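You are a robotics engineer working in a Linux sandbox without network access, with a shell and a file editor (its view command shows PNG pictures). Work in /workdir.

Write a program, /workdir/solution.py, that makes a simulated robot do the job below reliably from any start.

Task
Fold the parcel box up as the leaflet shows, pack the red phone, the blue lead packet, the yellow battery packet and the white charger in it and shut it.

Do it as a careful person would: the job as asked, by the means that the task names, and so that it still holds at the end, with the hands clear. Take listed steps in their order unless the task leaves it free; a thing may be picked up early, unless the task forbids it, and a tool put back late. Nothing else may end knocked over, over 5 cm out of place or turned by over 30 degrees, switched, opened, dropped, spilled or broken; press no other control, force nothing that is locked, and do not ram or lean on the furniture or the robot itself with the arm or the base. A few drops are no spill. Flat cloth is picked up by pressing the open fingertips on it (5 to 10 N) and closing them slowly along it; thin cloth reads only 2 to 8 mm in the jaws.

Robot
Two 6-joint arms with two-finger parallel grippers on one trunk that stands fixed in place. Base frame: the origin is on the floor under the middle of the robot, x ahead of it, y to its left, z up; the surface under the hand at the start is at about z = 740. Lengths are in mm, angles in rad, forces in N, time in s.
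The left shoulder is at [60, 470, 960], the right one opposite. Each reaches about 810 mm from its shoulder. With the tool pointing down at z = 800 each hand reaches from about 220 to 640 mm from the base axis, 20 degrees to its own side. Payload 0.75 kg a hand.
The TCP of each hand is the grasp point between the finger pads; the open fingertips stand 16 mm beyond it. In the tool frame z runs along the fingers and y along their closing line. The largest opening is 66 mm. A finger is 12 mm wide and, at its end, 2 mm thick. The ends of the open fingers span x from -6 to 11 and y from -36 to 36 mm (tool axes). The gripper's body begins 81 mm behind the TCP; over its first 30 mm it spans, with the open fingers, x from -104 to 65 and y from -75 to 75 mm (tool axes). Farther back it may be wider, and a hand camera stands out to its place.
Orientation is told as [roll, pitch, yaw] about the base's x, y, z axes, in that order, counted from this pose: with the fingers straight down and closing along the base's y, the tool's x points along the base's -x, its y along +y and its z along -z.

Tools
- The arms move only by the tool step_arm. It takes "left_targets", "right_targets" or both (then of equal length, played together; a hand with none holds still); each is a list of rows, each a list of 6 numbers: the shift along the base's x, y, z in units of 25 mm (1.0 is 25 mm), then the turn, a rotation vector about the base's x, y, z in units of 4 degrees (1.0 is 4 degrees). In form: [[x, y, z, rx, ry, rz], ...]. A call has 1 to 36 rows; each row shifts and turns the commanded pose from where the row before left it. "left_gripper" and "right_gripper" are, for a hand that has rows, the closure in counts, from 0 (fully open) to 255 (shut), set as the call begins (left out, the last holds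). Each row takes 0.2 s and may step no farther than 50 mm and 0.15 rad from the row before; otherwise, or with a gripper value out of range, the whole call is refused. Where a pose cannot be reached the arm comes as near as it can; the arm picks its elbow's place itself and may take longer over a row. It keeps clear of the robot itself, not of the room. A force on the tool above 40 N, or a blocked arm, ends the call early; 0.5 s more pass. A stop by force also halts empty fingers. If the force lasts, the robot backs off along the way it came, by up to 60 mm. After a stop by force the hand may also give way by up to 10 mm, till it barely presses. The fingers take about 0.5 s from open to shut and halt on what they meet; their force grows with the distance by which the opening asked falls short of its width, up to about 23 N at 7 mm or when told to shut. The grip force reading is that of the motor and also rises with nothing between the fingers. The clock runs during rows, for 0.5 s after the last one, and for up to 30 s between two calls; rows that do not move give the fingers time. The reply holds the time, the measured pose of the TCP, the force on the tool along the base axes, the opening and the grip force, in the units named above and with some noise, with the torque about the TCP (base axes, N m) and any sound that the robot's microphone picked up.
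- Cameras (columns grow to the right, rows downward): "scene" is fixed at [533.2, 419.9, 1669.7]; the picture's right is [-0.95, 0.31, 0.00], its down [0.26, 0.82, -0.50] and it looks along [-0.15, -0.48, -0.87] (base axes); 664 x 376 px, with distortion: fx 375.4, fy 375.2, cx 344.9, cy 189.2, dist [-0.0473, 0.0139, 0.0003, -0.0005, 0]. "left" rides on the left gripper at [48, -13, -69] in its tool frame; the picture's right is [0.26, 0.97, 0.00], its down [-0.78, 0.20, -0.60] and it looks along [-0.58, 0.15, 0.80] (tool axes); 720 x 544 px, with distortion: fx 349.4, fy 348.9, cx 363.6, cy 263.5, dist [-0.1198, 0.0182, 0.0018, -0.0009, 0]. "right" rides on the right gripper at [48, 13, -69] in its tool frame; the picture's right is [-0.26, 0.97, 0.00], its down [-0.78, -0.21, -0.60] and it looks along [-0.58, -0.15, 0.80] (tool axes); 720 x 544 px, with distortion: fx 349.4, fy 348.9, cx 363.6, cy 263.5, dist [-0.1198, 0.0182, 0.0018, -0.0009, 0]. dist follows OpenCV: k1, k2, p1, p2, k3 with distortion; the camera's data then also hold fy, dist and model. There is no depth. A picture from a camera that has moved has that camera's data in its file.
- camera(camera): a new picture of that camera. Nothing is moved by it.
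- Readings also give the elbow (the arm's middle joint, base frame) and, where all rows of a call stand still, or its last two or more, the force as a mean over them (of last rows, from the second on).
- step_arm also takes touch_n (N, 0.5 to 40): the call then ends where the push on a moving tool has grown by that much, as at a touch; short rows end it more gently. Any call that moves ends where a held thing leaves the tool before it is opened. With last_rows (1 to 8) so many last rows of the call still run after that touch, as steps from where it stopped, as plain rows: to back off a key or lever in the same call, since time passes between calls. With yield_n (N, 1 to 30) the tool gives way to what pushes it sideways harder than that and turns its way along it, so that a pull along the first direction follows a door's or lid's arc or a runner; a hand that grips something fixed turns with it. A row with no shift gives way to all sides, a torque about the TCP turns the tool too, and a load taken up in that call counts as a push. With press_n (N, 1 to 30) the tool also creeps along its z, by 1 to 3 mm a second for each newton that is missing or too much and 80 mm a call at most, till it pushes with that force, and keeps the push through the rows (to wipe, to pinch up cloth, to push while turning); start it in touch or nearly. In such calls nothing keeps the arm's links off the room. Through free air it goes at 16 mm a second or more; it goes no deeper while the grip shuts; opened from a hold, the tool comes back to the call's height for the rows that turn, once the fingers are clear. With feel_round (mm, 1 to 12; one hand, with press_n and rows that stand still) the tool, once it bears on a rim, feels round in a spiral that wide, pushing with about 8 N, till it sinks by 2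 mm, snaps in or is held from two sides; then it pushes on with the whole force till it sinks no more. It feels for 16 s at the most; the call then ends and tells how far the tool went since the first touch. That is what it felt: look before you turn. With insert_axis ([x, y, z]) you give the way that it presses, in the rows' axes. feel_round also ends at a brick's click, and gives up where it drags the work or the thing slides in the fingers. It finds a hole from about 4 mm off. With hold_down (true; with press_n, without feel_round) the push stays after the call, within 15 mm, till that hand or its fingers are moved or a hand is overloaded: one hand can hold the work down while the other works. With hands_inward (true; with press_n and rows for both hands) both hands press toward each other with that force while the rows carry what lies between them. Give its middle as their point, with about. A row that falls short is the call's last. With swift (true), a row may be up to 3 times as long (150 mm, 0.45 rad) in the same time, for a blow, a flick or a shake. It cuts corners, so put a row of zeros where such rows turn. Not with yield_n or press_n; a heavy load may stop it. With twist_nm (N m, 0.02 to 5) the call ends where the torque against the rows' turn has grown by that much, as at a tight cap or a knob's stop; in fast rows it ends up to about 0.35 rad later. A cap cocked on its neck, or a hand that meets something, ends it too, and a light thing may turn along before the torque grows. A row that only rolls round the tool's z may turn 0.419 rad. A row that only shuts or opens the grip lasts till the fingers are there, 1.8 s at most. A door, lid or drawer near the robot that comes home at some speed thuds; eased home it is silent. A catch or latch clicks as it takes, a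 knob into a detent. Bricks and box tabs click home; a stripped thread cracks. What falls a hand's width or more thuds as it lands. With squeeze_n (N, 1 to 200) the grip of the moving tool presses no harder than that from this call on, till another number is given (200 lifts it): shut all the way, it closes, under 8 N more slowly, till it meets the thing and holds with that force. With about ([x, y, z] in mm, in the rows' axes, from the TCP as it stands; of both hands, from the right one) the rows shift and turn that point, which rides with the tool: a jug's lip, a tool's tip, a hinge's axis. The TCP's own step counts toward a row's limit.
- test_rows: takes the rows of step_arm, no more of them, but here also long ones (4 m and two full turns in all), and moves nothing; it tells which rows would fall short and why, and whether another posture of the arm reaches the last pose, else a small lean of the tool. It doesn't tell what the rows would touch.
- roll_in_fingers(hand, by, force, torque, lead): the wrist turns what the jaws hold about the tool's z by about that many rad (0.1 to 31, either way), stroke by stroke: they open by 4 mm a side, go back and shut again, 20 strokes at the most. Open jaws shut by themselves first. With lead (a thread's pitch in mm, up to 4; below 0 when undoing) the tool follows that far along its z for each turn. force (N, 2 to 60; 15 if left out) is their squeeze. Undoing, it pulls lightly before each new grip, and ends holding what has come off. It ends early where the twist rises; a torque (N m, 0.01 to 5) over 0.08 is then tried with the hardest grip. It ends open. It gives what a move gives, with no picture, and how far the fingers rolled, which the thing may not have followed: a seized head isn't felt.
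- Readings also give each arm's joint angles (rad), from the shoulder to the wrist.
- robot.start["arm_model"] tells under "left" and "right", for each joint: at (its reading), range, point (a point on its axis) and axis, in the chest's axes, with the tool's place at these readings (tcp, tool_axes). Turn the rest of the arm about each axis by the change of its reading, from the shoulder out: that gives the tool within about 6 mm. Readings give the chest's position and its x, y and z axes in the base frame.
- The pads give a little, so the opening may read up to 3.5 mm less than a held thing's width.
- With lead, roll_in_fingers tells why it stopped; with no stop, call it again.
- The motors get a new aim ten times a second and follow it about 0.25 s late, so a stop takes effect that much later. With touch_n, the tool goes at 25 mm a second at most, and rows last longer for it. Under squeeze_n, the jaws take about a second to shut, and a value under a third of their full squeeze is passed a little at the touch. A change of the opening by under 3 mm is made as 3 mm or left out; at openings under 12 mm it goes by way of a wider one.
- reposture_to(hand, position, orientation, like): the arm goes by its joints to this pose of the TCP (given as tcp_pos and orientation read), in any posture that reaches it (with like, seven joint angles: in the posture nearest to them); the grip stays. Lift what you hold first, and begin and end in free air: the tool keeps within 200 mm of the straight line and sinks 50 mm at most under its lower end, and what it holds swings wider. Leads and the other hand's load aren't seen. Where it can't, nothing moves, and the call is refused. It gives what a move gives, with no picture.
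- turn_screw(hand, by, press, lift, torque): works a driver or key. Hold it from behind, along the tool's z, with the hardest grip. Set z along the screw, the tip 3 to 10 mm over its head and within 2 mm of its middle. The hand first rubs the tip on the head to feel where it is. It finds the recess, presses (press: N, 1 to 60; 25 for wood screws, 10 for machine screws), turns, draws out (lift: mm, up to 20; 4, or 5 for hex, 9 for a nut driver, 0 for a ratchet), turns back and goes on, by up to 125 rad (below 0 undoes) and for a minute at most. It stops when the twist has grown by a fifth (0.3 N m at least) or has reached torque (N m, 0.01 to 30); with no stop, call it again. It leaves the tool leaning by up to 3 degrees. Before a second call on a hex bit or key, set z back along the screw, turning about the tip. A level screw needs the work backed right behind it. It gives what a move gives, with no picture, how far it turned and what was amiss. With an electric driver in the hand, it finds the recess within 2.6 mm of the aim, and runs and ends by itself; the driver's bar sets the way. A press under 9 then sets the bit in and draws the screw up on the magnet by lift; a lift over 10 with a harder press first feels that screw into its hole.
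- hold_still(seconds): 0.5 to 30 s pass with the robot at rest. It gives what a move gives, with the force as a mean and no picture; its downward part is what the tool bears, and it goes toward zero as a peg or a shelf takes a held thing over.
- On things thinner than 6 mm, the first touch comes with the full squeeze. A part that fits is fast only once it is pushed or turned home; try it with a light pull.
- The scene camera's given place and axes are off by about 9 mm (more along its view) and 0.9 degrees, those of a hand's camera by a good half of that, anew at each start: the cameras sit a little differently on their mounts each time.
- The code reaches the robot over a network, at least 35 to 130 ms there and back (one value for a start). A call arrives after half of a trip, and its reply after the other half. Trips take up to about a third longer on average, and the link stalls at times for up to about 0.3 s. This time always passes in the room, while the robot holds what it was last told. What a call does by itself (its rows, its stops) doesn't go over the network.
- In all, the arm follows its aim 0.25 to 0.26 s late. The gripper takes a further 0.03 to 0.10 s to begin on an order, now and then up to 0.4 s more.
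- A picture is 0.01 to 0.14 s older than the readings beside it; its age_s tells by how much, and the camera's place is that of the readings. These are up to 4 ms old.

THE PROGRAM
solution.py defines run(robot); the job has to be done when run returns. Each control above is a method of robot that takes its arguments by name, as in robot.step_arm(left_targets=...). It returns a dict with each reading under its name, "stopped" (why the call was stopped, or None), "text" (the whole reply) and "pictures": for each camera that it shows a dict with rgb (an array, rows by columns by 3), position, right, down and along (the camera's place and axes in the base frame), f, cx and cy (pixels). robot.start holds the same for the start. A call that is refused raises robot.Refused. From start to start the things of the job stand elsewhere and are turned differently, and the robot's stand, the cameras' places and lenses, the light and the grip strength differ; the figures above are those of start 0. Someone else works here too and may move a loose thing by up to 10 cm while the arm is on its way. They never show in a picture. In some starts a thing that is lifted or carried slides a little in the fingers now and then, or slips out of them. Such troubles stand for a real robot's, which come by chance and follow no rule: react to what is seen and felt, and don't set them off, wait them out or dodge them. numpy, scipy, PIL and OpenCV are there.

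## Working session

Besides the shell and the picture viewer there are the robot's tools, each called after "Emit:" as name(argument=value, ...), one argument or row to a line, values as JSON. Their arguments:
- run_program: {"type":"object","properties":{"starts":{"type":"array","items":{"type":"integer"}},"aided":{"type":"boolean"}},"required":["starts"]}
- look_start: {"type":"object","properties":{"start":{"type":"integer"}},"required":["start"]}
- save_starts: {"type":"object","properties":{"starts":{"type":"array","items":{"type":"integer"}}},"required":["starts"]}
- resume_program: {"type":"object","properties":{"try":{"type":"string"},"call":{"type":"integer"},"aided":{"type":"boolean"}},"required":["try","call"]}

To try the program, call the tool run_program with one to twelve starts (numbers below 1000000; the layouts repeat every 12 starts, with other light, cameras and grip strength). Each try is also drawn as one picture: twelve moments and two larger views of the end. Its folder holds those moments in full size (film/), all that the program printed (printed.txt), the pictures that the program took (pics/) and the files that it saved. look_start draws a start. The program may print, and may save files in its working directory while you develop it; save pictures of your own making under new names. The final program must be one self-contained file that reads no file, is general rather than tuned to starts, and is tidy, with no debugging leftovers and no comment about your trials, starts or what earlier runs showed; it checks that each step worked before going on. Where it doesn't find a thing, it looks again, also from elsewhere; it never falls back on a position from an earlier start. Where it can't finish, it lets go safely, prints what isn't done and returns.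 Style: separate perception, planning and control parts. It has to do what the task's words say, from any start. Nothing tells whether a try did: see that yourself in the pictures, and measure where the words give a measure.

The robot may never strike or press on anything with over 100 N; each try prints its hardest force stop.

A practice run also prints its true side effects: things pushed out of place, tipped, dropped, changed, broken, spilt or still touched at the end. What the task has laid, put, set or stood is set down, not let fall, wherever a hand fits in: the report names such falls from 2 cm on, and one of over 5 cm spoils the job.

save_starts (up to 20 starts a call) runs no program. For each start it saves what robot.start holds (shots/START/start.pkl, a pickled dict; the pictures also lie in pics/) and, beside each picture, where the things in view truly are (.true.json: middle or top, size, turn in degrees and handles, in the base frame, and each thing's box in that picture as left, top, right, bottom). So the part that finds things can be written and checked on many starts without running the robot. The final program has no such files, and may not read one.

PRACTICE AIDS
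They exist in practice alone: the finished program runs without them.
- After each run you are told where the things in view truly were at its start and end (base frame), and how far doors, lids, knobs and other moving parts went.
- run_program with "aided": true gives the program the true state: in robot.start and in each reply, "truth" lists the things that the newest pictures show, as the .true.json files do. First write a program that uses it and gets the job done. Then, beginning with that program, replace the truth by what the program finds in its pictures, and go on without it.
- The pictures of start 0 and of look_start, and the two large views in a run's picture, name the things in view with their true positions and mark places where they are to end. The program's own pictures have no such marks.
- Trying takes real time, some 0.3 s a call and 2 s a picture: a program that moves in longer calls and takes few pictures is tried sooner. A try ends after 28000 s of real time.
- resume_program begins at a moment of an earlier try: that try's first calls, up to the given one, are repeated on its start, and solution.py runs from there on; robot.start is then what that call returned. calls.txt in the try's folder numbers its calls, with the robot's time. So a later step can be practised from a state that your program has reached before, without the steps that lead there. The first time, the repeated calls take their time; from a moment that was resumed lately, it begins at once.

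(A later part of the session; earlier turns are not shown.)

```bash
cd /workdir; mkdir -p dev; cat > dev/kin.py <<'EOF'
import numpy as np
from scipy.spatial.transform import Rotation as Rot
R0=np.diag([-1.,1,-1])
SIDE={'left':-1.,'right':1.}
SH={'left':np.array([60,470,960.]),'right':np.array([60,-470,960.])}
LO=np.array([-3.054,-1.815,0.035,-3.054,-1.8326,-3.054]); HI=np.array([3.054,1.2217,3.1067,3.054,2.199,3.054])
def rx(a): c,s=np.cos(a),np.sin(a); return np.array([[1,0,0],[0,c,-s],[0,s,c]])
def ry(a): c,s=np.cos(a),np.sin(a); return np.array([[c,0,s],[0,1,0],[-s,0,c]])
def rz(a): c,s=np.cos(a),np.sin(a); return np.array([[c,-s,0],[s,c,0],[0,0,1]])
Rx=lambda a:rx(np.radians(a)); Ry=lambda a:ry(np.radians(a)); Rz=lambda a:rz(np.radians(a))
def rv(R): return Rot.from_matrix(R).as_rotvec()
def rm(v): return Rot.from_rotvec(v).as_matrix()
def fk(h,q,full=False):
    s=SIDE[h]; p=SH[h].copy(); pts=[];axs=[]
    R=np.eye(3)
    for a,ax,off in zip(q,'zyyzyz',([0,0,0],[59.5,0,300],[0,0,200],[0,0,100],[0,0,104.8],[0,0,95])):
        pts.append(p); 
        if ax=='z': axs.append(s*R[:,2]); R=R@rz(s*a)
        else: axs.append(R[:,1]); R=R@ry(a)
        p=p+R@np.array(off,float)
    if full: return p,R,np.array(pts),np.array(axs)
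    return p,R
def jac(h,q):
    p,R,pts,axs=fk(h,q,True)
    return np.vstack([np.cross(axs,p-pts).T,axs.T])
def ik(h,p,R,near=None):
    s=SIDE[h]; w=p-199.8*R[:,2]-SH[h]
    a0=np.arctan2(w[1],w[0]); r=np.hypot(w[0],w[1]); L1=np.hypot(59.5,300); b=np.arctan2(59.5,300); d=np.hypot(r,w[2])
    c=(d*d-L1*L1-9e4)/(2*L1*300)
    if abs(c)>1: return None
    e=np.arccos(c)
    q1=np.arctan2(r,w[2])-np.arctan2(300*np.sin(e),L1+300*np.cos(e))-b
    q2=e+b
    M=(rz(a0)@ry(q1+q2)).T@R
    q4=np.arccos(np.clip(M[2,2],-1,1)); a3=np.arctan2(M[1,2],M[0,2]); a5=np.arctan2(M[2,1],-M[2,0])
    q=np.array([s*a0,q1,q2,s*a3,q4,s*a5])
    if near is not None:
        wr=lambda a:(a+np.pi)%(2*np.pi)-np.pi
        o=q.copy(); o[3]=wr(q[3]+np.pi); o[4]=-q[4]; o[5]=wr(q[5]+np.pi)
        if np.abs(o-near)[3:].sum()<np.abs(q-near)[3:].sum(): q=o
    return q
def pose(r,h):
    return np.array(r[h+'_tcp_pos']), Rot.from_euler('xyz',r[h+'_orientation']).as_matrix()@R0
def qread(r,h): return np.array(r[h+'_joint angles'])[[0,1,3,4,5,6]]
def ok(q,m=0.05): return q is not None and np.all(q>LO+m) and np.all(q<HI-m)
EOF
cat > solution.py <<'EOF'
import sys; sys.path.insert(0,'/workdir/dev')
import numpy as np, pickle
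from kin import *
def run(robot):
    r=robot.start
    log=[]
    cmd={h:pose(r,h) for h in ('left','right')}
    def go(h,p,R,pic=True,**k):
        nonlocal r
        p0,Ra=cmd[h]; p=np.array(p,float)
        q0=ik(h,p0,Ra,qread(r,h)); q1=ik(h,p,R,q0)
        n=int(np.abs(q1-q0).max()/0.08+np.linalg.norm(p-p0)/40)+1
        n=min(n,36); rows=[]
        for i in range(1,n+1):
            pi,Ri=fk(h,q0+(q1-q0)*i/n)
            rows.append(list((pi-p0)/25)+list(np.degrees(rv(Ri@Ra.T))/4)); p0,Ra=pi,Ri
        r=robot.step_arm(**{h+'_targets':rows},**k)
        cmd[h]=(p,R)
        c=robot.camera(camera=h)['pictures'][h] if pic else None
        log.append(dict(h=h,cmd=(p,R),q0=q0,q1=q1,r={k:v for k,v in r.items() if k not in('pictures','text','truth')},pic=c))
    rng=np.random.default_rng(0)
    for h,o in (('right','left'),('left','right')):
        s=SIDE[h]
        go(o,[300,s*400,1050],R0,pic=False)
        k=0
        while k<32:
            base=np.degrees(np.arctan2(s*470,314))
            R=Rz(base+rng.uniform(-30,30))@Ry(rng.uniform(-45,25))@Rx(rng.uniform(-25,25))@Rz(rng.uniform(-100,100))@R0
            view=R@np.array([-.3,0,.95]); 
            if view[2]>-0.6: continue
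            tgt=np.array([374+rng.uniform(-90,90),-60+rng.uniform(-140,140),743])
            cam=tgt-view*rng.uniform(170,300)
            p=cam-R@np.array([48,0,-69])
            q=ik(h,p,R)
            if not ok(q,0.1) or p[2]<820 or abs(q[5])>2.2 or q[4]<0.35 or p[0]<290 or p[0]>520 or (p-150*R[:,2])[0]<280 or (p-150*R[:,2])[0]>520: continue
            go(h,p,R); k+=1
    pickle.dump(log,open('log.pkl','wb'))
EOF
```

```text
(no output)
```

Emit:
run_program(
  starts=[7],
  aided=true,
)

```text
start 7: the program ran to its end; ended at 285 s after 130 calls; force stops 0; side effects: none; picture: runs/005_start7/film.png
truly, at the start (base frame, mm): parcel box middle [374.0, -13.0, 741.0], turned -173.0 degrees; red phone middle [289.0, 369.0, 748.0], turned -99.0 degrees; parcel box inside top [375.0, -14.0, 743.0], turned -173.0 degrees; blue lead packet middle [414.0, 263.0, 750.0], turned 144.0 degrees; yellow battery packet middle [570.0, 366.0, 748.0], turned 21.0 degrees; white charger middle [302.0, 276.0, 752.0], turned 53.0 degrees; parcel box right side middle [246.0, -28.0, 741.0], turned to 0.0 degrees (shut 90.0, open 0.0); parcel box right front ear middle [233.0, 79.0, 741.0], turned to -0.0 degrees (shut 90.0, open 0.0); parcel box front wall middle [361.0, 96.0, 741.0], turned to -0.0 degrees (shut 90.0, open 0.0); parcel box wall top middle [358.0, 127.0, 741.0], turned to -0.0 degrees (shut 90.0, open 0.0); parcel box right back ear middle [259.0, -135.0, 741.0], turned to 0.0 degrees (shut 90.0, open 0.0); parcel box inner wall middle [354.0, 157.0, 741.0], turned to -0.0 degrees (shut 90.0, open 0.0); parcel box back wall middle [387.0, -121.0, 741.0], turned to -0.0 degrees (shut 90.0, open 0.0); parcel box left side middle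 [503.0, 3.0, 741.0], turned to 0.0 degrees (shut 90.0, open 0.0); parcel box left front ear middle [490.0, 110.0, 741.0], turned to -0.0 degrees (shut 90.0, open 0.0); parcel box right lid wing middle [283.0, -242.0, 741.0], turned to 0.0 degrees (shut 90.0, open 0.0)
truly, at the end (base frame, mm): parcel box middle [374.0, -13.0, 741.0], turned -173.0 degrees; red phone middle [289.0, 369.0, 748.0], turned -99.0 degrees; parcel box inside top [375.0, -14.0, 743.0], turned -173.0 degrees; blue lead packet middle [414.0, 263.0, 750.0], turned 144.0 degrees; yellow battery packet middle [570.0, 366.0, 748.0], turned 21.0 degrees; white charger middle [302.0, 276.0, 752.0], turned 53.0 degrees; parcel box front wall middle [361.0, 96.0, 741.0], turned to -0.0 degrees (shut 90.0, open 0.0); parcel box right front ear middle [233.0, 79.0, 741.0], turned to -0.0 degrees (shut 90.0, open 0.0); parcel box wall top middle [358.0, 127.0, 741.0], turned to -0.0 degrees (shut 90.0, open 0.0); parcel box inner wall middle [354.0, 157.0, 741.0], turned to -0.0 degrees (shut 90.0, open 0.0); parcel box right side middle [246.0, -28.0, 741.0], turned to 0.0 degrees (shut 90.0, open 0.0); parcel box left front ear middle [490.0, 110.0, 741.0], turned to -0.0 degrees (shut 90.0, open 0.0); parcel box left side middle [503.0, 3.0, 741.0], turned to 0.0 degrees (shut 90.0, open 0.0); parcel box back wall middle [387.0, -121.0, 741.0], turned to -0.0 degrees (shut 90.0, open 0.0); parcel box right back ear middle [259.0, -135.0, 741.0], turned to 0.0 degrees (shut 90.0, open 0.0); parcel box left back ear middle [515.0, -104.0, 741.0], turned to 0.0 degrees (shut 90.0, open 0.0)
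truly, parts that move: parcel box right side turns from 90 (shut) to 0 (open) degrees: 0 at the start, 0 to 0 on the way, 0 at the end; parcel box right front ear turns from 90 (shut) to 0 (open) degrees: -0 at the start, -0 to -0 on the way, -0 at the end; parcel box front wall turns from 90 (shut) to 0 (open) degrees: -0 at the start, -0 to -0 on the way, -0 at the end; parcel box wall top turns from 90 (shut) to 0 (open) degrees: -0 at the start, -0 to -0 on the way, -0 at the end; parcel box right back ear turns from 90 (shut) to 0 (open) degrees: 0 at the start, 0 to 0 on the way, 0 at the end; parcel box inner wall turns from 90 (shut) to 0 (open) degrees: -0 at the start, -0 to -0 on the way, -0 at the end; parcel box back wall turns from 90 (shut) to 0 (open) degrees: -0 at the start, -0 to -0 on the way, -0 at the end; parcel box left side turns from 90 (shut) to 0 (open) degrees: 0 at the start, 0 to 0 on the way, 0 at the end
```

```bash
cd /workdir; ls runs/005_start7; python3 - <<'EOF'
import sys; sys.path.insert(0,'dev')
from kin import *
import pickle
np.set_printoptions(precision=4,suppress=True,linewidth=160)
L=pickle.load(open('runs/005_start7/log.pkl','rb'))
for h in ('right','left'):
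    E=[];T=[];D=[];F=[]
    for e in L:
        if e['h']!=h: continue
        r=e['r']; q=qread(r,h); p,R=pose(r,h); qi=ik(h,p,R,q)
        F.append(np.r_[fk(h,q)[0]-p])
        J=jac(h,qi); J[:3]/=1000
        tau=J.T@np.r_[r[h+'_ft_force'],r[h+'_wrist_torque']]
        E.append(qi-e['q1']); T.append(tau); D.append(e['q1']-e['q0'])
    E,T,D=map(np.array,(E,T,D))
    print(h,'fk err',np.mean(F,0),np.std(F,0))
    for j in range(6):
        k=np.polyfit(E[:,j],T[:,j],1); m=np.abs(D[:,j])>0.05
        kk=np.polyfit(np.sign(D[m,j]),E[m,j],1)
        print(j,'kp',k,'res',np.std(T[:,j]-np.polyval(k,E[:,j])).round(3),'dead',kk,'res',np.std(E[m,j]-np.polyval(kk,np.sign(D[m,j]))).round(4))
    if h=='right': print(np.c_[D[:,1],E[:,1],T[:,1],D[:,2],E[:,2],T[:,2],D[:,0],E[:,0],T[:,0]][:20])
import cv2
ims=[cv2.resize(e['pic']['rgb'][::-1,::-1,::-1],None,fx=.25,fy=.25,interpolation=cv2.INTER_AREA) for e in L if e['pic']]
for i,im in enumerate(ims): cv2.putText(im,str(i),(2,14),0,.5,(0,255,255),1)
cv2.imwrite('w/a.png',np.vstack([np.hstack(ims[i*8:i*8+8]) for i in range(8)]))
EOF
```

```text
calls.txt
film
film.png
log.pkl
pics
printed.txt
solution.py
right fk err [-0.0758  0.0419 -0.0131] [0.2946 0.164  0.287 ]
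0 kp [ 3.623  -0.0123] res 0.542 dead [-0.0019 -0.0061] res 0.0045
1 kp [-15.497    0.6102] res 0.863 dead [-0.0112  0.0085] res 0.0167
2 kp [23.7152  1.0202] res 2.811 dead [-0.0082 -0.0196] res 0.0258
3 kp [0.2801 0.012 ] res 0.239 dead [-0.0049  0.0167] res 0.0139
4 kp [-4.1918  0.6192] res 1.92 dead [-0.0039  0.0349] res 0.0284
5 kp [ 0.0848 -0.0012] res 0.024 dead [-0.0059 -0.0118] res 0.0176
[[ 0.1438  0.0136 -1.7387  0.1741 -0.0565 -1.346  -0.1852 -0.0038 -0.6841]
 [-0.3177  0.051  -0.6487  0.1757 -0.0647 -3.4169  0.0318 -0.0108  0.6772]
 [-0.0193  0.0037  0.3275  0.4933  0.0045 -2.4548  0.0321 -0.0064  0.6133]
 [-0.3848  0.0237  0.2476  0.2256 -0.0439 -2.1091 -0.2279 -0.0096  0.408 ]
 [ 0.414   0.0146  0.7764 -0.6749 -0.0481  3.1406 -0.17    0.0026  0.8402]
 [ 0.0622 -0.0047  0.9979 -0.1754 -0.0007  2.9714  0.1278 -0.0107  0.4287]
 [ 0.0668  0.0218  0.9096 -0.0462 -0.053   2.6574  0.0657 -0.0072  0.656 ]
 [-0.326   0.034  -0.7112  0.6284 -0.049  -3.2508 -0.0631 -0.0015  0.693 ]
 [ 0.3626  0.0011  0.7521 -0.6168 -0.0254  3.1463  0.2398 -0.0115 -1.3028]
 [ 0.3398  0.0253  2.615  -0.4826 -0.0571  4.0911  0.101  -0.0101  0.1416]
 [-0.9517  0.0161 -0.2641  1.463  -0.0237 -2.5561 -0.6759 -0.0066 -0.6155]
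 [ 0.3124 -0.0041  1.2432 -0.3603 -0.0141  3.3072  0.0356 -0.0085  0.3714]
 [ 0.0105 -0.0141 -0.6885  0.1527  0.0052 -1.6432  0.0266 -0.0061 -0.8547]
 [ 0.4635  0.0363  1.5418 -1.0857 -0.075   3.6421  0.3491 -0.0048  0.0681]
 [-0.7626  0.0319 -0.1289  1.1573 -0.055  -2.3546  0.1199 -0.011  -0.0456]
 [ 0.1497 -0.0255  0.7257 -0.1473  0.0113  3.107  -0.0879 -0.0028  0.1778]
 [ 0.5963 -0.0134  1.3788 -0.8359  0.0006  3.5968  0.1616 -0.0112 -0.7143]
 [-0.6219  0.0062  0.4235  1.1665 -0.0034 -2.0422 -0.3618 -0.0055  0.2332]
 [-0.1103  0.0046  0.3585  0.0337 -0.0063 -2.3245 -0.1742 -0.0032 -0.7395]
 [ 0.8027 -0.013   1.8679 -1.4214  0.0102  3.6993  0.1786 -0.0097  0.1463]]
left fk err [-0.056   0.1059 -0.1259] [0.3389 0.2647 0.3992]
0 kp [-7.8655 -0.0223] res 0.623 dead [-0.0048 -0.0016] res 0.0042
1 kp [-10.271    0.7537] res 0.74 dead [-0.02    0.0162] res 0.0074
2 kp [107.6674  -0.5777] res 2.289 dead [-0.0069  0.0063] res 0.0107
3 kp [-1.0269 -0.0115] res 0.17 dead [-0.0064  0.0048] res 0.0142
4 kp [-20.1267   0.1624] res 1.947 dead [-0.0029  0.001 ] res 0.0127
5 kp [0.0102 0.0029] res 0.03 dead [ 0.0001 -0.0019] res 0.0129
```

View /workdir/w/a.png

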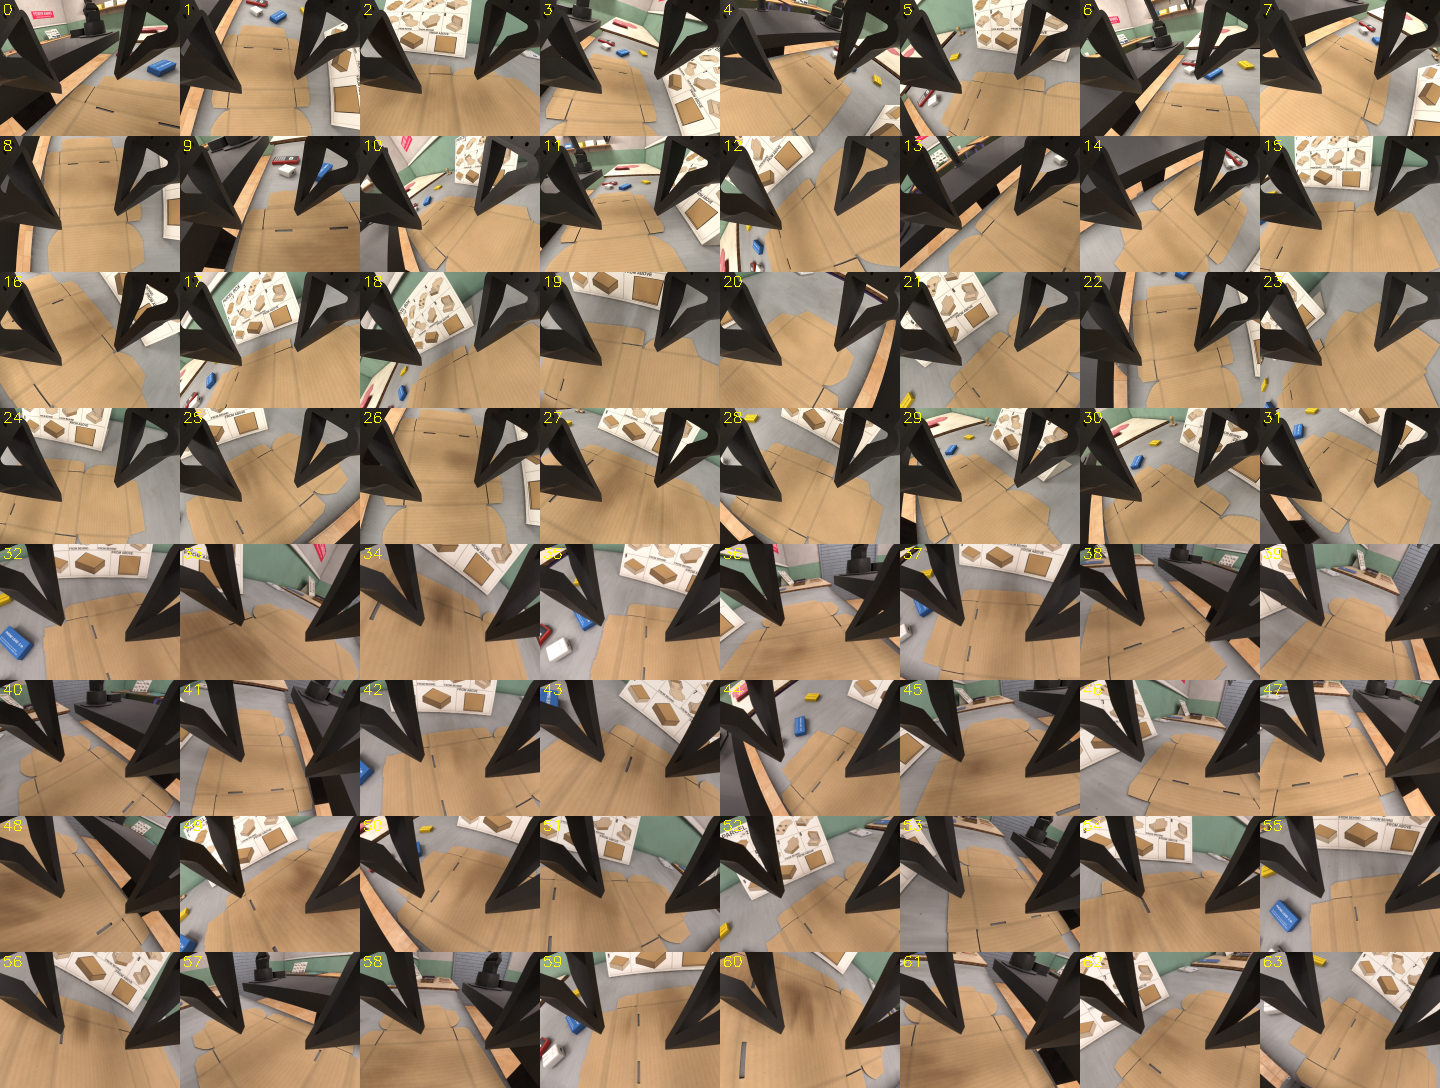

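```bash
cd /workdir; python3 - <<'EOF'
import sys; sys.path.insert(0,'dev')
from kin import *
import pickle
np.set_printoptions(precision=1,suppress=True,linewidth=160)
L=pickle.load(open('runs/005_start7/log.pkl','rb'))
t0=0
for e in L[:22]+L[33:50]:
    h=e['h'];r=e['r']; p,R=pose(r,h)
    print(h[0],p-e['cmd'][0],np.degrees(rv(R@e['cmd'][1].T)),r[h+'_ft_force'],r[h+'_wrist_torque'],round(r['time']-t0,1),[k for k in r if not any(k.startswith(x) for x in('left_','right_','chest','time','stopped')) and 'allow' not in k]); t0=r['time']
EOF
```

```text
l [ 3.2 -2.1 -1.9] [-0.   0.4  0.1] [6.1, -2.1, 2.9] [-0.12, -0.19, 0.04] 1.5 []
r [-0.1  0.2  9.6] [-1.   1.6  0.5] [2.4, 1.4, 3.0] [-0.17, 0.1, 0.12] 7.8 []
r [ 1.3  2.2 -7.4] [-1.5  3.1 -0.1] [7.6, 10.1, 0.2] [0.24, -0.07, 0.09] 3.7 []
r [-1.2 -2.8 -4. ] [-0.6  1.1  0.7] [5.1, 7.7, -3.1] [-0.16, 0.05, -0.1] 6.2 []
r [-0.3  1.  -1.8] [-1.4  2.9  0.7] [5.0, 5.8, -1.5] [0.07, -0.1, 0.03] 7.0 []
r [-2.4 -1.3  5. ] [-1.7  1.9  0.1] [-9.8, -5.8, -1.1] [0.06, -0.21, -0.04] 4.3 []
r [ 0.5 -2.5  3.5] [0.6 0.7 0.2] [-8.0, -7.5, -2.0] [0.11, -0.21, -0.04] 6.6 []
r [ 1.6 -2.5  4.8] [-1.3  1.6 -0. ] [-7.2, -7.6, -1.4] [0.05, -0.13, -0.04] 4.7 []
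r [-3.   1.2 -4.9] [-1.7  3.4  0.2] [6.6, 7.7, 0.5] [-0.1, 0.19, -0.05] 3.1 []
r [-0.7 -2.   6.1] [ 0.   2.1 -0.2] [-6.8, -11.6, -0.9] [0.19, -0.04, 0.09] 3.3 []
r [-0.1 -5.   3.6] [-1.5  2.  -0.1] [-8.2, -15.8, -0.9] [-0.1, 0.0, 0.0] 2.8 []
r [-1.3  0.8  2.1] [0.2 2.3 0.5] [7.2, 3.1, 0.1] [-0.02, 0.15, 0.1] 5.9 []
r [-5.3 -2.8  5.5] [-0.1  2.4  0.3] [-7.6, -4.0, -0.8] [-0.01, 0.19, 0.03] 2.8 []
r [ 1.1 -1.   5.5] [ 0.6 -0.3 -0.5] [4.0, 1.2, 0.6] [-0.07, -0.12, -0.04] 4.9 []
r [-0.5 -2.   5.3] [-1.5  2.  -0.4] [-12.8, -12.9, -1.7] [0.21, -0.14, -0.03] 5.8 []
r [ 1.2 -0.6  0.5] [-2.3  2.8 -0.6] [5.7, 5.4, 0.2] [-0.14, 0.12, -0.05] 4.1 []
r [-4.  -2.9  6.9] [0.3 0.4 0.8] [-6.4, -6.0, -0.5] [-0.08, -0.01, -0.02] 6.1 []
r [-1.4 -2.6  5.3] [ 0.7  1.6 -0.6] [-8.7, -12.2, -0.6] [0.17, -0.05, 0.05] 3.2 []
r [-3.1  0.3 -1.7] [0.2 1.3 0.7] [5.3, 5.8, -2.5] [0.02, 0.17, 0.13] 4.5 []
r [0.2 1.1 0.7] [0.4 0.5 0.2] [7.2, 4.4, -2.5] [-0.03, -0.16, -0.15] 1.6 []
r [-0.9 -2.   5.1] [ 0.9  0.8 -0.3] [-12.7, -10.1, -1.6] [0.15, -0.13, -0.08] 5.0 []
r [-0.8 -1.4 -4. ] [-0.9  0.3  0.4] [7.7, 6.2, -0.4] [-0.14, 0.18, 0.04] 4.4 []
r [4.6 3.  8.5] [1.1 0.2 0.5] [6.1, 2.1, 3.0] [-0.04, -0.12, 0.01] 46.3 []
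l [-2.4  4.8 -0.7] [0.2 0.  0.4] [-5.2, 6.9, 0.8] [0.19, 0.12, -0.08] 5.0 []
l [-2.   5.8 -5.1] [0.4 0.7 0.4] [-5.9, 7.8, 3.3] [0.13, 0.15, -0.1] 3.6 []
l [ -4.3   3.  -24.9] [1.8 0.8 0.2] [6.4, -6.7, -4.1] [-0.07, -0.19, 0.1] 2.7 []
l [  0.6  -0.2 -15.9] [0.9 0.6 0.4] [6.8, -6.2, -1.3] [-0.15, -0.15, 0.02] 3.1 []
l [0.9 1.6 3.1] [-0.2  1.1 -0.1] [0.7, -0.8, 3.2] [0.17, 0.14, -0.08] 6.3 []
l [ 0.4  1.9 -2.2] [ 0.1 -0.5  0.1] [-5.0, 9.6, -1.2] [-0.16, -0.03, 0.03] 6.3 []
l [ -2.8   2.6 -15.7] [1.4 2.9 0. ] [6.9, -6.8, -2.2] [0.15, 0.16, -0.08] 7.8 []
l [ 0.5  3.5 -2.3] [-0.2  0.7  0.2] [-8.5, 9.1, -0.8] [-0.13, -0.18, 0.12] 3.8 []
l [  0.    2.9 -21.6] [1.8 2.8 0.3] [8.2, -8.9, -1.9] [0.06, 0.17, -0.05] 2.9 []
l [-2.  1. -1.] [-0.4  1.  -0.2] [-6.8, 8.4, -1.5] [-0.19, -0.07, 0.05] 2.5 []
l [ -0.8   3.9 -20.1] [1.8 1.2 0.1] [8.0, -9.2, -1.1] [0.13, 0.18, -0.03] 4.5 []
l [ -5.6   3.5 -16.3] [ 2.   0.9 -0.1] [5.0, -6.5, -4.0] [0.09, 0.21, -0.03] 3.2 []
l [ 0.9  2.4 -1.6] [ 0.7 -0.6 -0.1] [-9.9, 10.8, -2.3] [-0.13, -0.15, 0.03] 5.2 []
l [ -4.    5.1 -22.5] [ 1.6  2.6 -0.4] [7.8, -8.9, -3.0] [0.11, 0.18, -0.03] 7.9 []
l [ -3.8   0.5 -16.2] [ 1.   2.2 -0.5] [8.5, -5.3, -2.7] [0.09, 0.19, -0.09] 2.4 []
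l [0.2 3.3 0.6] [-0.4  1.3  0.7] [-5.4, 6.4, -0.1] [-0.15, -0.13, 0.11] 2.7 []
```

```bash
cd /workdir; python3 - <<'EOF'
import sys; sys.path.insert(0,'dev')
from kin import *
import pickle
np.set_printoptions(precision=2,suppress=True,linewidth=200)
L=pickle.load(open('runs/005_start7/log.pkl','rb'))
for e in L[1:22]+L[34:50]:
    h=e['h'];r=e['r']; p,R=pose(r,h); qi=ik(h,p,R,qread(r,h))
    print(h[0],e['q1'],''.join('+' if x>.03 else '-' if x<-.03 else '0' for x in e['q1']-e['q0']),np.round((qi-e['q1'])*1000).astype(int))
EOF
```

```text
r [ 0.94  0.83  1.1   0.42  1.24 -1.55] -+++-- [ -4  14 -57   3  73  17]
r [ 0.97  0.51  1.28 -0.36  1.45 -0.82] +-+-++ [-11  51 -65  30  57 -36]
r [ 1.01  0.49  1.77 -0.64  0.8   1.15] +0+--+ [ -6   4   4  18  -4 -33]
r [ 0.78  0.11  1.99 -0.13  0.57 -0.96] --++-- [-10  24 -44  56  70 -61]
r [ 0.61  0.52  1.32  0.22  1.1  -2.2 ] -+-++- [  3  15 -48 -13  75  19]
r [ 0.74  0.58  1.14  0.28  1.35 -0.02] ++-+++ [-11  -5  -1  17  12 -14]
r [ 0.8   0.65  1.1   0.39  1.42 -1.45] ++-++- [ -7  22 -53   2  65  18]
r [ 0.74  0.32  1.73 -0.12  0.8  -1.54] --+--- [ -1  34 -49  32  78 -27]
r [ 0.98  0.69  1.11 -0.39  1.71 -0.81] ++--++ [-11   1 -25  24  36 -29]
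r [ 1.08  1.02  0.63  0.09  1.6  -0.9 ] ++-+-- [-10  25 -57  18  71  -2]
r [ 0.4   0.07  2.09  0.58  1.   -1.01] --++-- [ -7  16 -24   6  48   4]
r [ 0.44  0.39  1.73  0.39  0.93 -1.58] ++---- [ -9  -4 -14   5  61   4]
r [ 0.46  0.4   1.88  0.86  1.   -0.08] 00++++ [ -6 -14   5   8   3  -2]
r [ 0.81  0.86  0.8  -0.03  1.89 -1.87] ++--+- [ -5  36 -75   6  82  -1]
r [ 0.93  0.1   1.95 -0.43  0.96 -1.51] +-+--+ [-11  32 -55  40  75 -48]
r [ 0.85  0.25  1.81 -0.11  0.95  0.52] -+-+0+ [ -3 -26  11  14  12 -25]
r [ 1.01  0.84  0.97 -0.41  1.68 -0.13] ++--+- [-11 -13   1  28  14 -14]
r [ 0.65  0.22  2.14  0.91  0.42 -0.52] --++-- [ -5   6  -3   9  27 -10]
r [ 0.47  0.11  2.17  0.96  0.65 -0.51] --+++0 [-3  5 -6  7 13 -3]
r [0.65 0.91 0.75 0.13 1.76 0.1 ] ++--++ [-10 -13  10  21   5  -5]
r [0.78 0.46 1.5  0.07 1.34 1.41] +-+--+ [ 3 10 -1 -8  5 -1]
l [0.83 0.62 1.24 0.13 1.3  0.44] ++-+-+ [ -2 -16  30  -2 -12   4]
l [ 0.89  0.91  1.05  0.52  0.69 -0.38] ++-+-- [-4 -9 33 12 -9 -9]
l [0.78 0.72 1.35 0.73 0.71 0.23] --++0+ [  6  37  10  -7 -20   2]
l [0.83 0.39 1.47 0.16 1.23 0.83] +-+-++ [  1  29   8  -3 -19   6]
l [ 0.96  0.52  1.7   0.37  0.41 -1.1 ] ++++-- [-11  -5  -4  34  23 -29]
l [0.97 0.83 0.78 0.19 1.59 0.97] 0+--++ [  0 -11  27  -8 -19   0]
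l [ 0.7   0.45  1.59  0.37  1.06 -1.61] --++-- [ -6  43 -14  11  27  -2]
l [ 0.78  0.74  1.07  0.45  1.16 -0.74] ++-+++ [ -9  -2  15  13  -2 -11]
l [ 0.88  0.54  1.26  0.28  1.1  -1.5 ] +-+--- [-10  48 -13  17  22  -3]
l [ 0.86  0.61  1.1   0.19  1.5  -0.94] 0+--++ [ -5  -2   9  16   1 -10]
l [0.91 0.57 1.28 0.16 1.2  0.5 ] +-+0-+ [-2 34  8 -2 -5 -1]
l [0.82 0.44 1.83 0.34 0.39 0.82] --++-+ [  9  28   6 -35  -1  34]
l [0.87 0.82 0.78 0.31 1.78 1.56] ++--++ [  1  -3   9 -16  -3  -1]
l [ 0.9   0.6   1.48  0.14  0.64 -0.98] 0-+--- [ -8  41  -3  34  16 -32]
l [ 0.59  0.37  1.8   0.58  0.62 -1.19] --++0- [ 0 37 -7  4 15 -5]
l [ 0.83  0.44  1.6   0.28  1.07 -1.24] ++--+- [-14  -2   5  23  10 -11]
```

```bash
cd /workdir; python3 - <<'EOF'
import sys; sys.path.insert(0,'dev')
from kin import *
import pickle
from scipy.optimize import least_squares
np.set_printoptions(precision=3,suppress=True,linewidth=200)
L=pickle.load(open('runs/005_start7/log.pkl','rb'))
d=pickle.load(open('shots/7/start.pkl','rb')); print(d['right_orientation'],d['left_orientation'])
for h in ('right','left'):
    S=[e for e in L if e['h']==h]
    def res(x):
        out=[]
        for e in S:
            r=e['r']; p,R=pose(r,h); qi=ik(h,p,R,qread(r,h))
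            qc=ik(h,e['cmd'][0]+x[:3],e['cmd'][1]@rm(x[3:6]),qi)
            out.append(qi-qc+x[6:12]*np.tanh((e['q1']-e['q0'])/.03)-x[12:18])
        return np.ravel(out)
    s=least_squares(res,np.zeros(18),x_scale=[1]*3+[.003]*15)
    print(h,s.x,np.std(s.fun.reshape(-1,6),0))
    print((s.fun.reshape(-1,6)*1000).round().astype(int).T)
EOF
```

```text
[-0.014, 0.007, 0.0] [0.004, 0.007, -0.004]
right [-0.166  1.081 13.419 -0.024 -0.012  0.085  0.003  0.016  0.011  0.004  0.005  0.005 -0.001  0.023  0.005 -0.    -0.001 -0.088] [0.001 0.004 0.003 0.003 0.004 0.003]
[[ -2   1   0  -1  -2   0   1   0   0   1   2   1   0   0  -4   0   0  -1   1   0   0   1   0   2  -1   1  -1   0   1   1   0  -1  -1]
 [  4  14  10   1   0   3   2   2  -4   0  -5  -2   2  -1  -2  -3  -1   0  -4   3   2  -2   0  -4  -3   0  -9   1   0   4   0   1 -10]
 [ -3  -9  -1  -2   0  -2  -5   2   7   5   3   6   1   5   0   0   2   2   0  -3   5   0  -2   2   0  -2  -1  -5  -3  -3  -1   5  -1]
 [ -1   0   3   3   0   0  -7   3  -1  -2  -3  -4  -3  -3   5  -1   3   1   2  -5  -3   1   2   0   1   0   2  10  -4   0   0  -4   6]
 [  4  10   0   4   1   1   2   0  -8  -2  -5  -8   3  -3   1   0  -1   1  -3   1  -4   6  -2  -2  -2   2  -1  -1   2   5   3  -2  -2]
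 [  4  -1  -4  -3   2  -3   3  -5   0  -4   1  -3   1  -3  -3   3   1  -5  -3   1  -4   3   3   2   3  -1  -1  -1   3   6   4   4   0]]
left [-0.292 -1.095  5.271  0.007 -0.014 -0.042  0.003  0.022  0.01   0.005  0.007  0.005 -0.002  0.025  0.008 -0.001 -0.001 -0.043] [0.001 0.005 0.005 0.004 0.004 0.005]
[[ -1   1   1   1   1  -1  -1  -3  -1   0   0   0   1   0   1   3  -4   2   0  -1  -1   2  -1  -2   1   0  -1   0   1   1   0   1  -1]
 [-19  -4   0   5  -5   0  -1  -1   2  -1  -2   3  -6  -2   2  -1  -1  -7   5   4   4  -1  -3   0  -1   3   6   3   4   7   6   4  -2]
 [  2   5   4   0   8  -1   5   0  -4   8   2   3   2   4   2  -4  -4  11  -1  -8  -5  -1   6  -2   1  -4  -8   2  -7  -8  -7   0  -3]
 [  1   4   0  -3   0   4  -5   3   4  -2  -3  -3   2  -7   3 -11   3  -4   2   0   5  -1  -3  13   0   2  -1   2  -1  -8   0   0   3]
 [  1  -8  -5   1  -7   6  -5  -1   5  -7  -2  -1   2  -3   1   2   2  -6  -2   8   9  -1  -4   3  -1   3   7  -5   2   3   4  -2   2]
 [ -2   8   2   5   3   1   1  -1   2   0  -1   1   3  -2 -12   8  -5   0  -4  -3  -2   3  -3 -13   4   1   0  -2  -1   8   1  -3   2]]
```

```bash
cd /workdir; cat > dev/cam.py <<'EOF'
import numpy as np, cv2
from kin import *
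def camT(pic):
    R=np.array([pic['right'],pic['down'],pic['along']],float).T
    u,_,vt=np.linalg.svd(R)
    return np.array(pic['position'],float),u@vt
def proj(pic,P,pos=None,R=None):
    if pos is None: pos,R=camT(pic)
    X=(np.asarray(P,float)-pos)@R
    z=np.maximum(X[...,2],1e-3); x=X[...,0]/z; y=X[...,1]/z
    k1,k2,p1,p2,k3=pic['dist']; r2=np.minimum(x*x+y*y,4.0); d=1+r2*(k1+r2*(k2+r2*k3))
    u=(x*d+2*p1*x*y+p2*(r2+2*x*x))*pic['f']+pic['cx']; v=(y*d+p1*(r2+2*y*y)+2*p2*x*y)*pic['fy']+pic['cy']
    return np.stack([u,v],-1),X[...,2]
def rays(pic,uv):
    K=np.array([[pic['f'],0,pic['cx']],[0,pic['fy'],pic['cy']],[0,0,1]])
    n=cv2.undistortPointsIter(np.asarray(uv,float).reshape(-1,1,2),K,np.array(pic['dist'],float),None,None,(3,30,1e-6)).reshape(-1,2)
    return np.c_[n,np.ones(len(n))]
def rectify(pic,pos,R,xs,ys,z=743,bp=np.zeros(3),bR=np.eye(3)):
    X,Y=np.meshgrid(xs,ys); P=np.stack([X,Y,np.full_like(X,z)],-1)@bR.T+bp
    uv,d=proj(pic,P,pos,R); uv[d<10]=-1
    return cv2.remap(pic['rgb'],uv[...,0].astype('f4'),uv[...,1].astype('f4'),cv2.INTER_LINEAR)
EOF
python3 - <<'EOF'
import sys; sys.path.insert(0,'dev')
from cam import *
import pickle
L=[e for e in pickle.load(open('runs/005_start7/log.pkl','rb')) if e['pic']]
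out=[]
for i in (1,8,22,41):
    p=L[i]['pic']; 
    out.append(rectify(p,*camT(p),np.arange(-180,180.),np.arange(360,-230,-1.),743,np.array([374,-13,0.]),Rz(-173)))
cv2.imwrite('w/a.png',np.hstack(out)[:,:,::-1])
EOF
```

```text
(no output)
```

View /workdir/w/a.png

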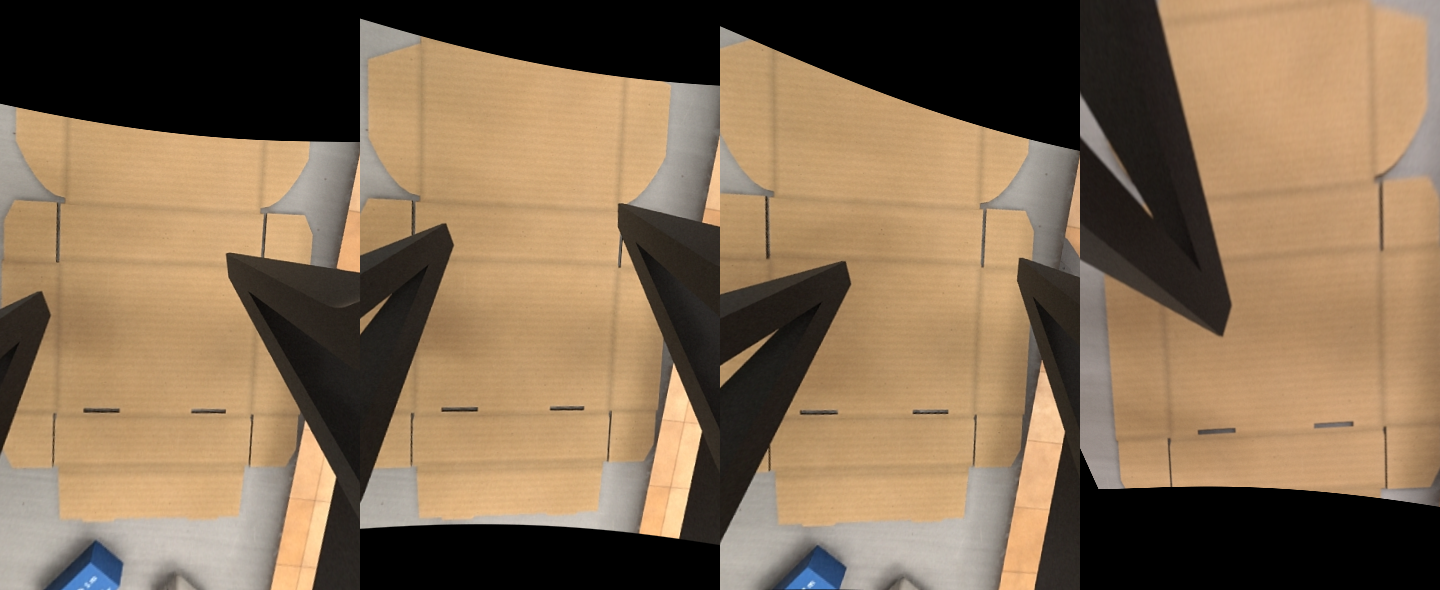

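```bash
cd /workdir; cat > dev/flatfit.py <<'EOF'
import numpy as np, cv2
from cam import *
from scipy.ndimage import map_coordinates, gaussian_filter1d
TH=2.6
HALF=[(0,-197.5),(39,-197.5),(41,-199.5),(69,-199.5),(71,-197.5),(96,-197.5),(96,-137),None,(104,-137),(145,-137),(155,-120),(155,-78.3),(156.6,-78.3),(156.6,78.3),(155,78.3),(155,120),(145,137),(104,137),None,(97,142),(120,150),(138,170),(147,200),(147,268),(97,285),None,(94,290),(85,335),(0,335)]
def segs(half=None):
    half=half or HALF
    S=[(a,b) for a,b in zip(half[:-1],half[1:]) if a and b]
    return np.array(S+[((-b[0],b[1]),(-a[0],a[1])) for a,b in S],float)
LINES=[((102.7,-84),(102.7,-134)),((102.7,84),(102.7,134)),((41,-76),(69,-76))]
CREASE=[((101.5,-70),(101.5,70)),((0,-81.7),(30,-81.7)),((0,81.6),(95,81.6)),((0,136.8),(90,136.8)),((0,290),(85,290)),((97,150),(97,280)),((110,78.3),(150,78.3)),((110,-78.3),(150,-78.3))]
def mirror(Ls): return np.array(list(Ls)+[((-b[0],b[1]),(-a[0],a[1])) for a,b in Ls],float)
def sample(S,step=5):
    P=[];T=[];I=[]
    for i,(a,b) in enumerate(S):
        L=np.linalg.norm(b-a); n=int(L/step)
        if L<4: continue
        n=max(n,1)
        for t in (np.arange(n)+.5)/n: P.append(a+(b-a)*t); T.append((b-a)/L); I.append(i)
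    return np.array(P),np.array(T),np.array(I)
def feats(pic):
    im=cv2.GaussianBlur(pic['rgb'].astype('f4'),(0,0),0.8)
    s=im.sum(2)+10
    c=(im[...,0]-im[...,2])/s
    dark=cv2.morphologyEx((s<190).astype('u1'),cv2.MORPH_OPEN,np.ones((11,11)))
    bad=cv2.dilate(dark,np.ones((7,7)))
    return c,np.log(s),bad
def fit(pic,pos,R,F,ranges=(30,20,12,8,5,4),lines=True):
    c,lg,bad=F; H,W=c.shape
    P,T,I=sample(segs()); N=np.c_[T[:,1],-T[:,0]]
    PL,TL,IL=sample(mirror(LINES)); PC,TC,IC=sample(mirror(CREASE),8)
    for rg in ranges:
        z=np.where(((pos[:2]-P)*N).sum(1)>0,0,TH)
        P3=np.r_[np.c_[P,z],np.c_[PL,np.full(len(PL),TH*.5)],np.c_[PC,np.full(len(PC),TH)]]; T3=np.c_[np.r_[T,TL,TC],np.zeros(len(P3))]
        kind=np.r_[np.zeros(len(P)),np.ones(len(PL)),np.full(len(PC),2)]; ids=np.r_[I,IL+100,IC+200]
        uv,d=proj(pic,P3,pos,R); t=proj(pic,P3+T3*.5,pos,R)[0]-uv; t/=np.linalg.norm(t,axis=1)[:,None]+1e-9
        n=np.c_[t[:,1],-t[:,0]]; o=proj(pic,P3+np.c_[T3[:,1],-T3[:,0],T3[:,2]]*.5,pos,R)[0]-uv; sc=(o*n).sum(1)*2; n*=np.sign(sc)[:,None]; sc=np.abs(sc)
        okk=(d>30)&(uv[:,0]>3)&(uv[:,0]<W-4)&(uv[:,1]>3)&(uv[:,1]<H-4)
        if rg>8: okk&=kind<2
        s=np.arange(-rg-3,rg+4)
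        pts=uv[:,None]+s[None,:,None]*n[:,None]
        g=lambda im:sum(map_coordinates(im,[pts[...,1]+k*t[:,None,1],pts[...,0]+k*t[:,None,0]],order=1,mode='nearest') for k in(-2,0,2))/3
        pc=g(c); pl=g(lg); pb=g(bad.astype('f4'))>0
        e=-gaussian_filter1d(pc,1.0,axis=1,order=1)/0.012
        e1=gaussian_filter1d(pl,1.5,axis=1,order=2)/0.02; e2=gaussian_filter1d(pl,2.5,axis=1,order=2)/0.002
        e=np.where(kind[:,None]==0,e,np.where(kind[:,None]==1,e1,e2)); e[pb]=0; e[:,:3]=0; e[:,-3:]=0
        k=np.argmax(e*np.exp(-.5*(s/rg)**2),1); k=np.clip(k,1,len(s)-2); ii=np.arange(len(k))
        a,b,cc=e[ii,k-1],e[ii,k],e[ii,k+1]
        off=s[k]+np.clip(.5*(a-cc)/np.minimum(a-2*b+cc,-1e-6),-1,1)
        okk&=(b>1)&~pb[:,len(s)//2]
        tgt=uv+off[:,None]*n
        for it in range(4):
            f=lambda x:((proj(pic,P3[okk],pos+x[:3],rm(x[3:])@R)[0]-tgt[okk])*n[okk]).sum(1)
            r0=f(np.zeros(6)); J=np.array([(f(np.eye(6)[j]*h)-r0)/h for j,h in enumerate([.01]*3+[1e-4]*3)]).T
            w=1/(1+(r0/(rg*.2))**2)*np.where(kind[okk]==2,.3,1)
            Hh=J.T@(J*w[:,None]); x=-np.linalg.solve(Hh+np.diag([1e-2]*3+[1e3]*3),J.T@(w*r0))
            pos=pos+x[:3]; R=rm(x[3:])@R
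    return pos,R,dict(res=-r0/sc[okk],px=r0,ids=ids[okk],sc=sc[okk],uv=uv[okk],tgt=tgt[okk],cov=np.linalg.inv(Hh+1e-6*np.eye(6)))
EOF
cat > w/t1.py <<'EOF'
import sys; sys.path.insert(0,'dev')
from flatfit import *
import flatfit
import pickle
np.set_printoptions(precision=2,suppress=True,linewidth=200)
L=[e for e in pickle.load(open('runs/005_start7/log.pkl','rb')) if e['pic']]
bp=np.array([374,-13,740.]); bR=Rz(-173)
try: prev=pickle.load(open('w/fits.pkl','rb'))
except: prev=None
fits=[]
for i,e in enumerate(L):
    p=e['pic']; pos,R=camT(p); pos=bR.T@(pos-bp); R=bR.T@R
    F=feats(p); best=None
    starts=[(pos,R)]
    if prev:
        starts.append(prev[i][:2])
        good=[j for j in range(64) if L[j]['h']==e['h'] and prev[j][3]>0.7]
        dp=np.median([(bR.T@camT(L[j]['pic'])[1]).T@(prev[j][0]-bR.T@(camT(L[j]['pic'])[0]-bp)) for j in good],0)
        dr=np.median([rv((bR.T@camT(L[j]['pic'])[1]).T@prev[j][1]) for j in good],0)
        starts.append((pos+R@dp,R@rm(dr)))
    for a,b in starts:
        p1,R1,info=fit(p,a,b,F); sc=(np.abs(info['px'])<1).sum()
        if best is None or sc>best[0]: best=(sc,p1,R1,info)
    sc,p1,R1,info=best
    fits.append((p1,R1,info,sc/len(info['px'])))
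    if i%4==0: print(i,sc,len(info['px']),R.T@(p1-pos),np.degrees(rv(R.T@R1)))
pickle.dump(fits,open('w/fits.pkl','wb'))
xs=np.arange(-170,170,.4); ys=np.arange(360,-215,-.4); acc=0; ws=0
for e,(p1,R1,info,q) in zip(L,fits):
    if q<.6: continue
    p=dict(e['pic']); im=rectify(p,p1,R1,xs,ys,TH).astype('f4')
    p['rgb']=(1-feats(e['pic'])[2]).astype('f4'); w=rectify(p,p1,R1,xs,ys,TH)
    X,Y=np.meshgrid(xs,ys); d=np.sqrt((X-p1[0])**2+(Y-p1[1])**2+p1[2]**2); w=w*(w>.99)*(p1[2]/d)**6*(200/d)**6
    acc=acc+im*w[...,None]; ws=ws+w
m=(acc/(ws[...,None]+1e-12)).astype('u1')[:,:,::-1].copy(); cv2.imwrite('w/mosaic.png',m)
for a,b in segs(): 
    if a[0]+b[0]<0: cv2.line(m,*[(int((q[0]+170)/.4*16),int((360-q[1])/.4*16)) for q in(a,b)],(0,0,255),1,cv2.LINE_AA,4)
cv2.imwrite('w/a.png',np.rot90(m))
print(np.array([f[3] for f in fits]))
ids=np.concatenate([f[2]['ids'] for f in fits if f[3]>.6]); rs=np.concatenate([f[2]['res'] for f in fits if f[3]>.6])
n=len(segs())//2
for i,s in enumerate(segs()[:n]): print(s.ravel(),*[np.median(rs[ids==j]).round(2) if (ids==j).any() else None for j in (i,i+n)])
for o,S in ((100,LINES),(200,CREASE)):
  for i,s in enumerate(S): print(s,*[np.median(rs[ids==j]).round(2) if (ids==j).any() else None for j in (o+i,o+i+len(S))])
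EOF
rm -f w/fits.pkl; python3 w/t1.py >/dev/null; python3 w/t1.py
```

```text
0 88 118 [ -4.26   5.23 -14.08] [-4.54  1.25 -2.62]
4 224 271 [-0.43  0.67 -8.73] [-2.67 -1.2  -3.4 ]
8 173 315 [-0.94  2.26 -3.96] [-2.89  5.05 -1.52]
12 167 246 [ 0.45  9.95 -7.4 ] [-1.23  4.51  1.05]
16 170 272 [-4.12 -3.38 -5.42] [-1.33  6.58 -0.49]
20 115 176 [ -3.25  31.35 -12.78] [9.13 3.1  0.25]
24 179 269 [-2.71 -1.88 -7.52] [0.38 5.8  0.46]
28 249 348 [-6.52 -2.09 -6.41] [-0.8   7.06 -0.93]
32 95 143 [ 8.26 -5.38 10.53] [-2.49  0.86  4.69]
36 186 264 [ 4.6   0.64 10.77] [ 1.98 -4.11  3.99]
40 204 318 [ 4.23 -2.42 10.23] [ 3.14 -1.91  2.64]
44 104 157 [-2.21  0.77 12.67] [-3.68  0.86  0.84]
48 132 192 [ 8.85  0.59 12.01] [ 4.3  -0.96  1.49]
52 152 213 [ 0.73 -0.56  7.41] [-1.87  2.14  3.99]
56 130 151 [ 8.1  -8.73  2.98] [ 0.25 -0.46  5.56]
60 161 245 [12.34 -4.19 11.69] [ 1.39 -0.72  5.78]
[0.75 0.63 0.72 0.74 0.83 0.71 0.74 0.79 0.55 0.68 0.87 0.74 0.68 0.75 0.65 0.76 0.62 0.85 0.84 0.64 0.65 0.63 0.63 0.78 0.67 0.66 0.52 0.83 0.72 0.73 0.7  0.7  0.66 0.76 0.73 0.6  0.7  0.71 0.69
 0.79 0.64 0.69 0.65 0.62 0.66 0.65 0.72 0.7  0.69 0.68 0.76 0.6  0.71 0.67 0.65 0.72 0.86 0.63 0.62 0.73 0.66 0.56 0.71 0.69]
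[   0.  -197.5   39.  -197.5] -0.85 -0.85
[  39.  -197.5   41.  -199.5] None None
[  41.  -199.5   69.  -199.5] 0.0 0.17
[  69.  -199.5   71.  -197.5] None None
[  71.  -197.5   96.  -197.5] -0.67 -0.68
[  96.  -197.5   96.  -137. ] 0.54 0.55
[ 104. -137.  145. -137.] 1.07 1.05
[ 145. -137.  155. -120.] -0.54 -0.68
[ 155.  -120.   155.   -78.3] -0.35 -0.66
[155.  -78.3 156.6 -78.3] None None
[156.6 -78.3 156.6  78.3] -0.01 0.04
[156.6  78.3 155.   78.3] None None
[155.   78.3 155.  120. ] -0.01 0.14
[155. 120. 145. 137.] -0.21 -0.12
[145. 137. 104. 137.] 0.31 0.25
[ 97. 142. 120. 150.] -0.39 0.21
[120. 150. 138. 170.] -3.06 -2.79
[138. 170. 147. 200.] -2.05 -1.51
[147. 200. 147. 268.] -1.29 -0.91
[147. 268.  97. 285.] -0.75 -1.4
[ 94. 290.  85. 335.] -0.9 -0.6
[ 85. 335.   0. 335.] 1.4 0.46
((102.7, -84), (102.7, -134)) -0.73 -1.31
((102.7, 84), (102.7, 134)) 1.08 2.11
((41, -76), (69, -76)) 0.12 0.08
((101.5, -70), (101.5, 70)) -0.33 -0.37
((0, -81.7), (30, -81.7)) 0.17 -0.12
((0, 81.6), (95, 81.6)) 0.43 0.59
((0, 136.8), (90, 136.8)) 0.31 0.26
((0, 290), (85, 290)) 0.75 1.1
((97, 150), (97, 280)) 0.87 0.48
((110, 78.3), (150, 78.3)) 0.64 1.55
((110, -78.3), (150, -78.3)) 0.27 -0.17
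```

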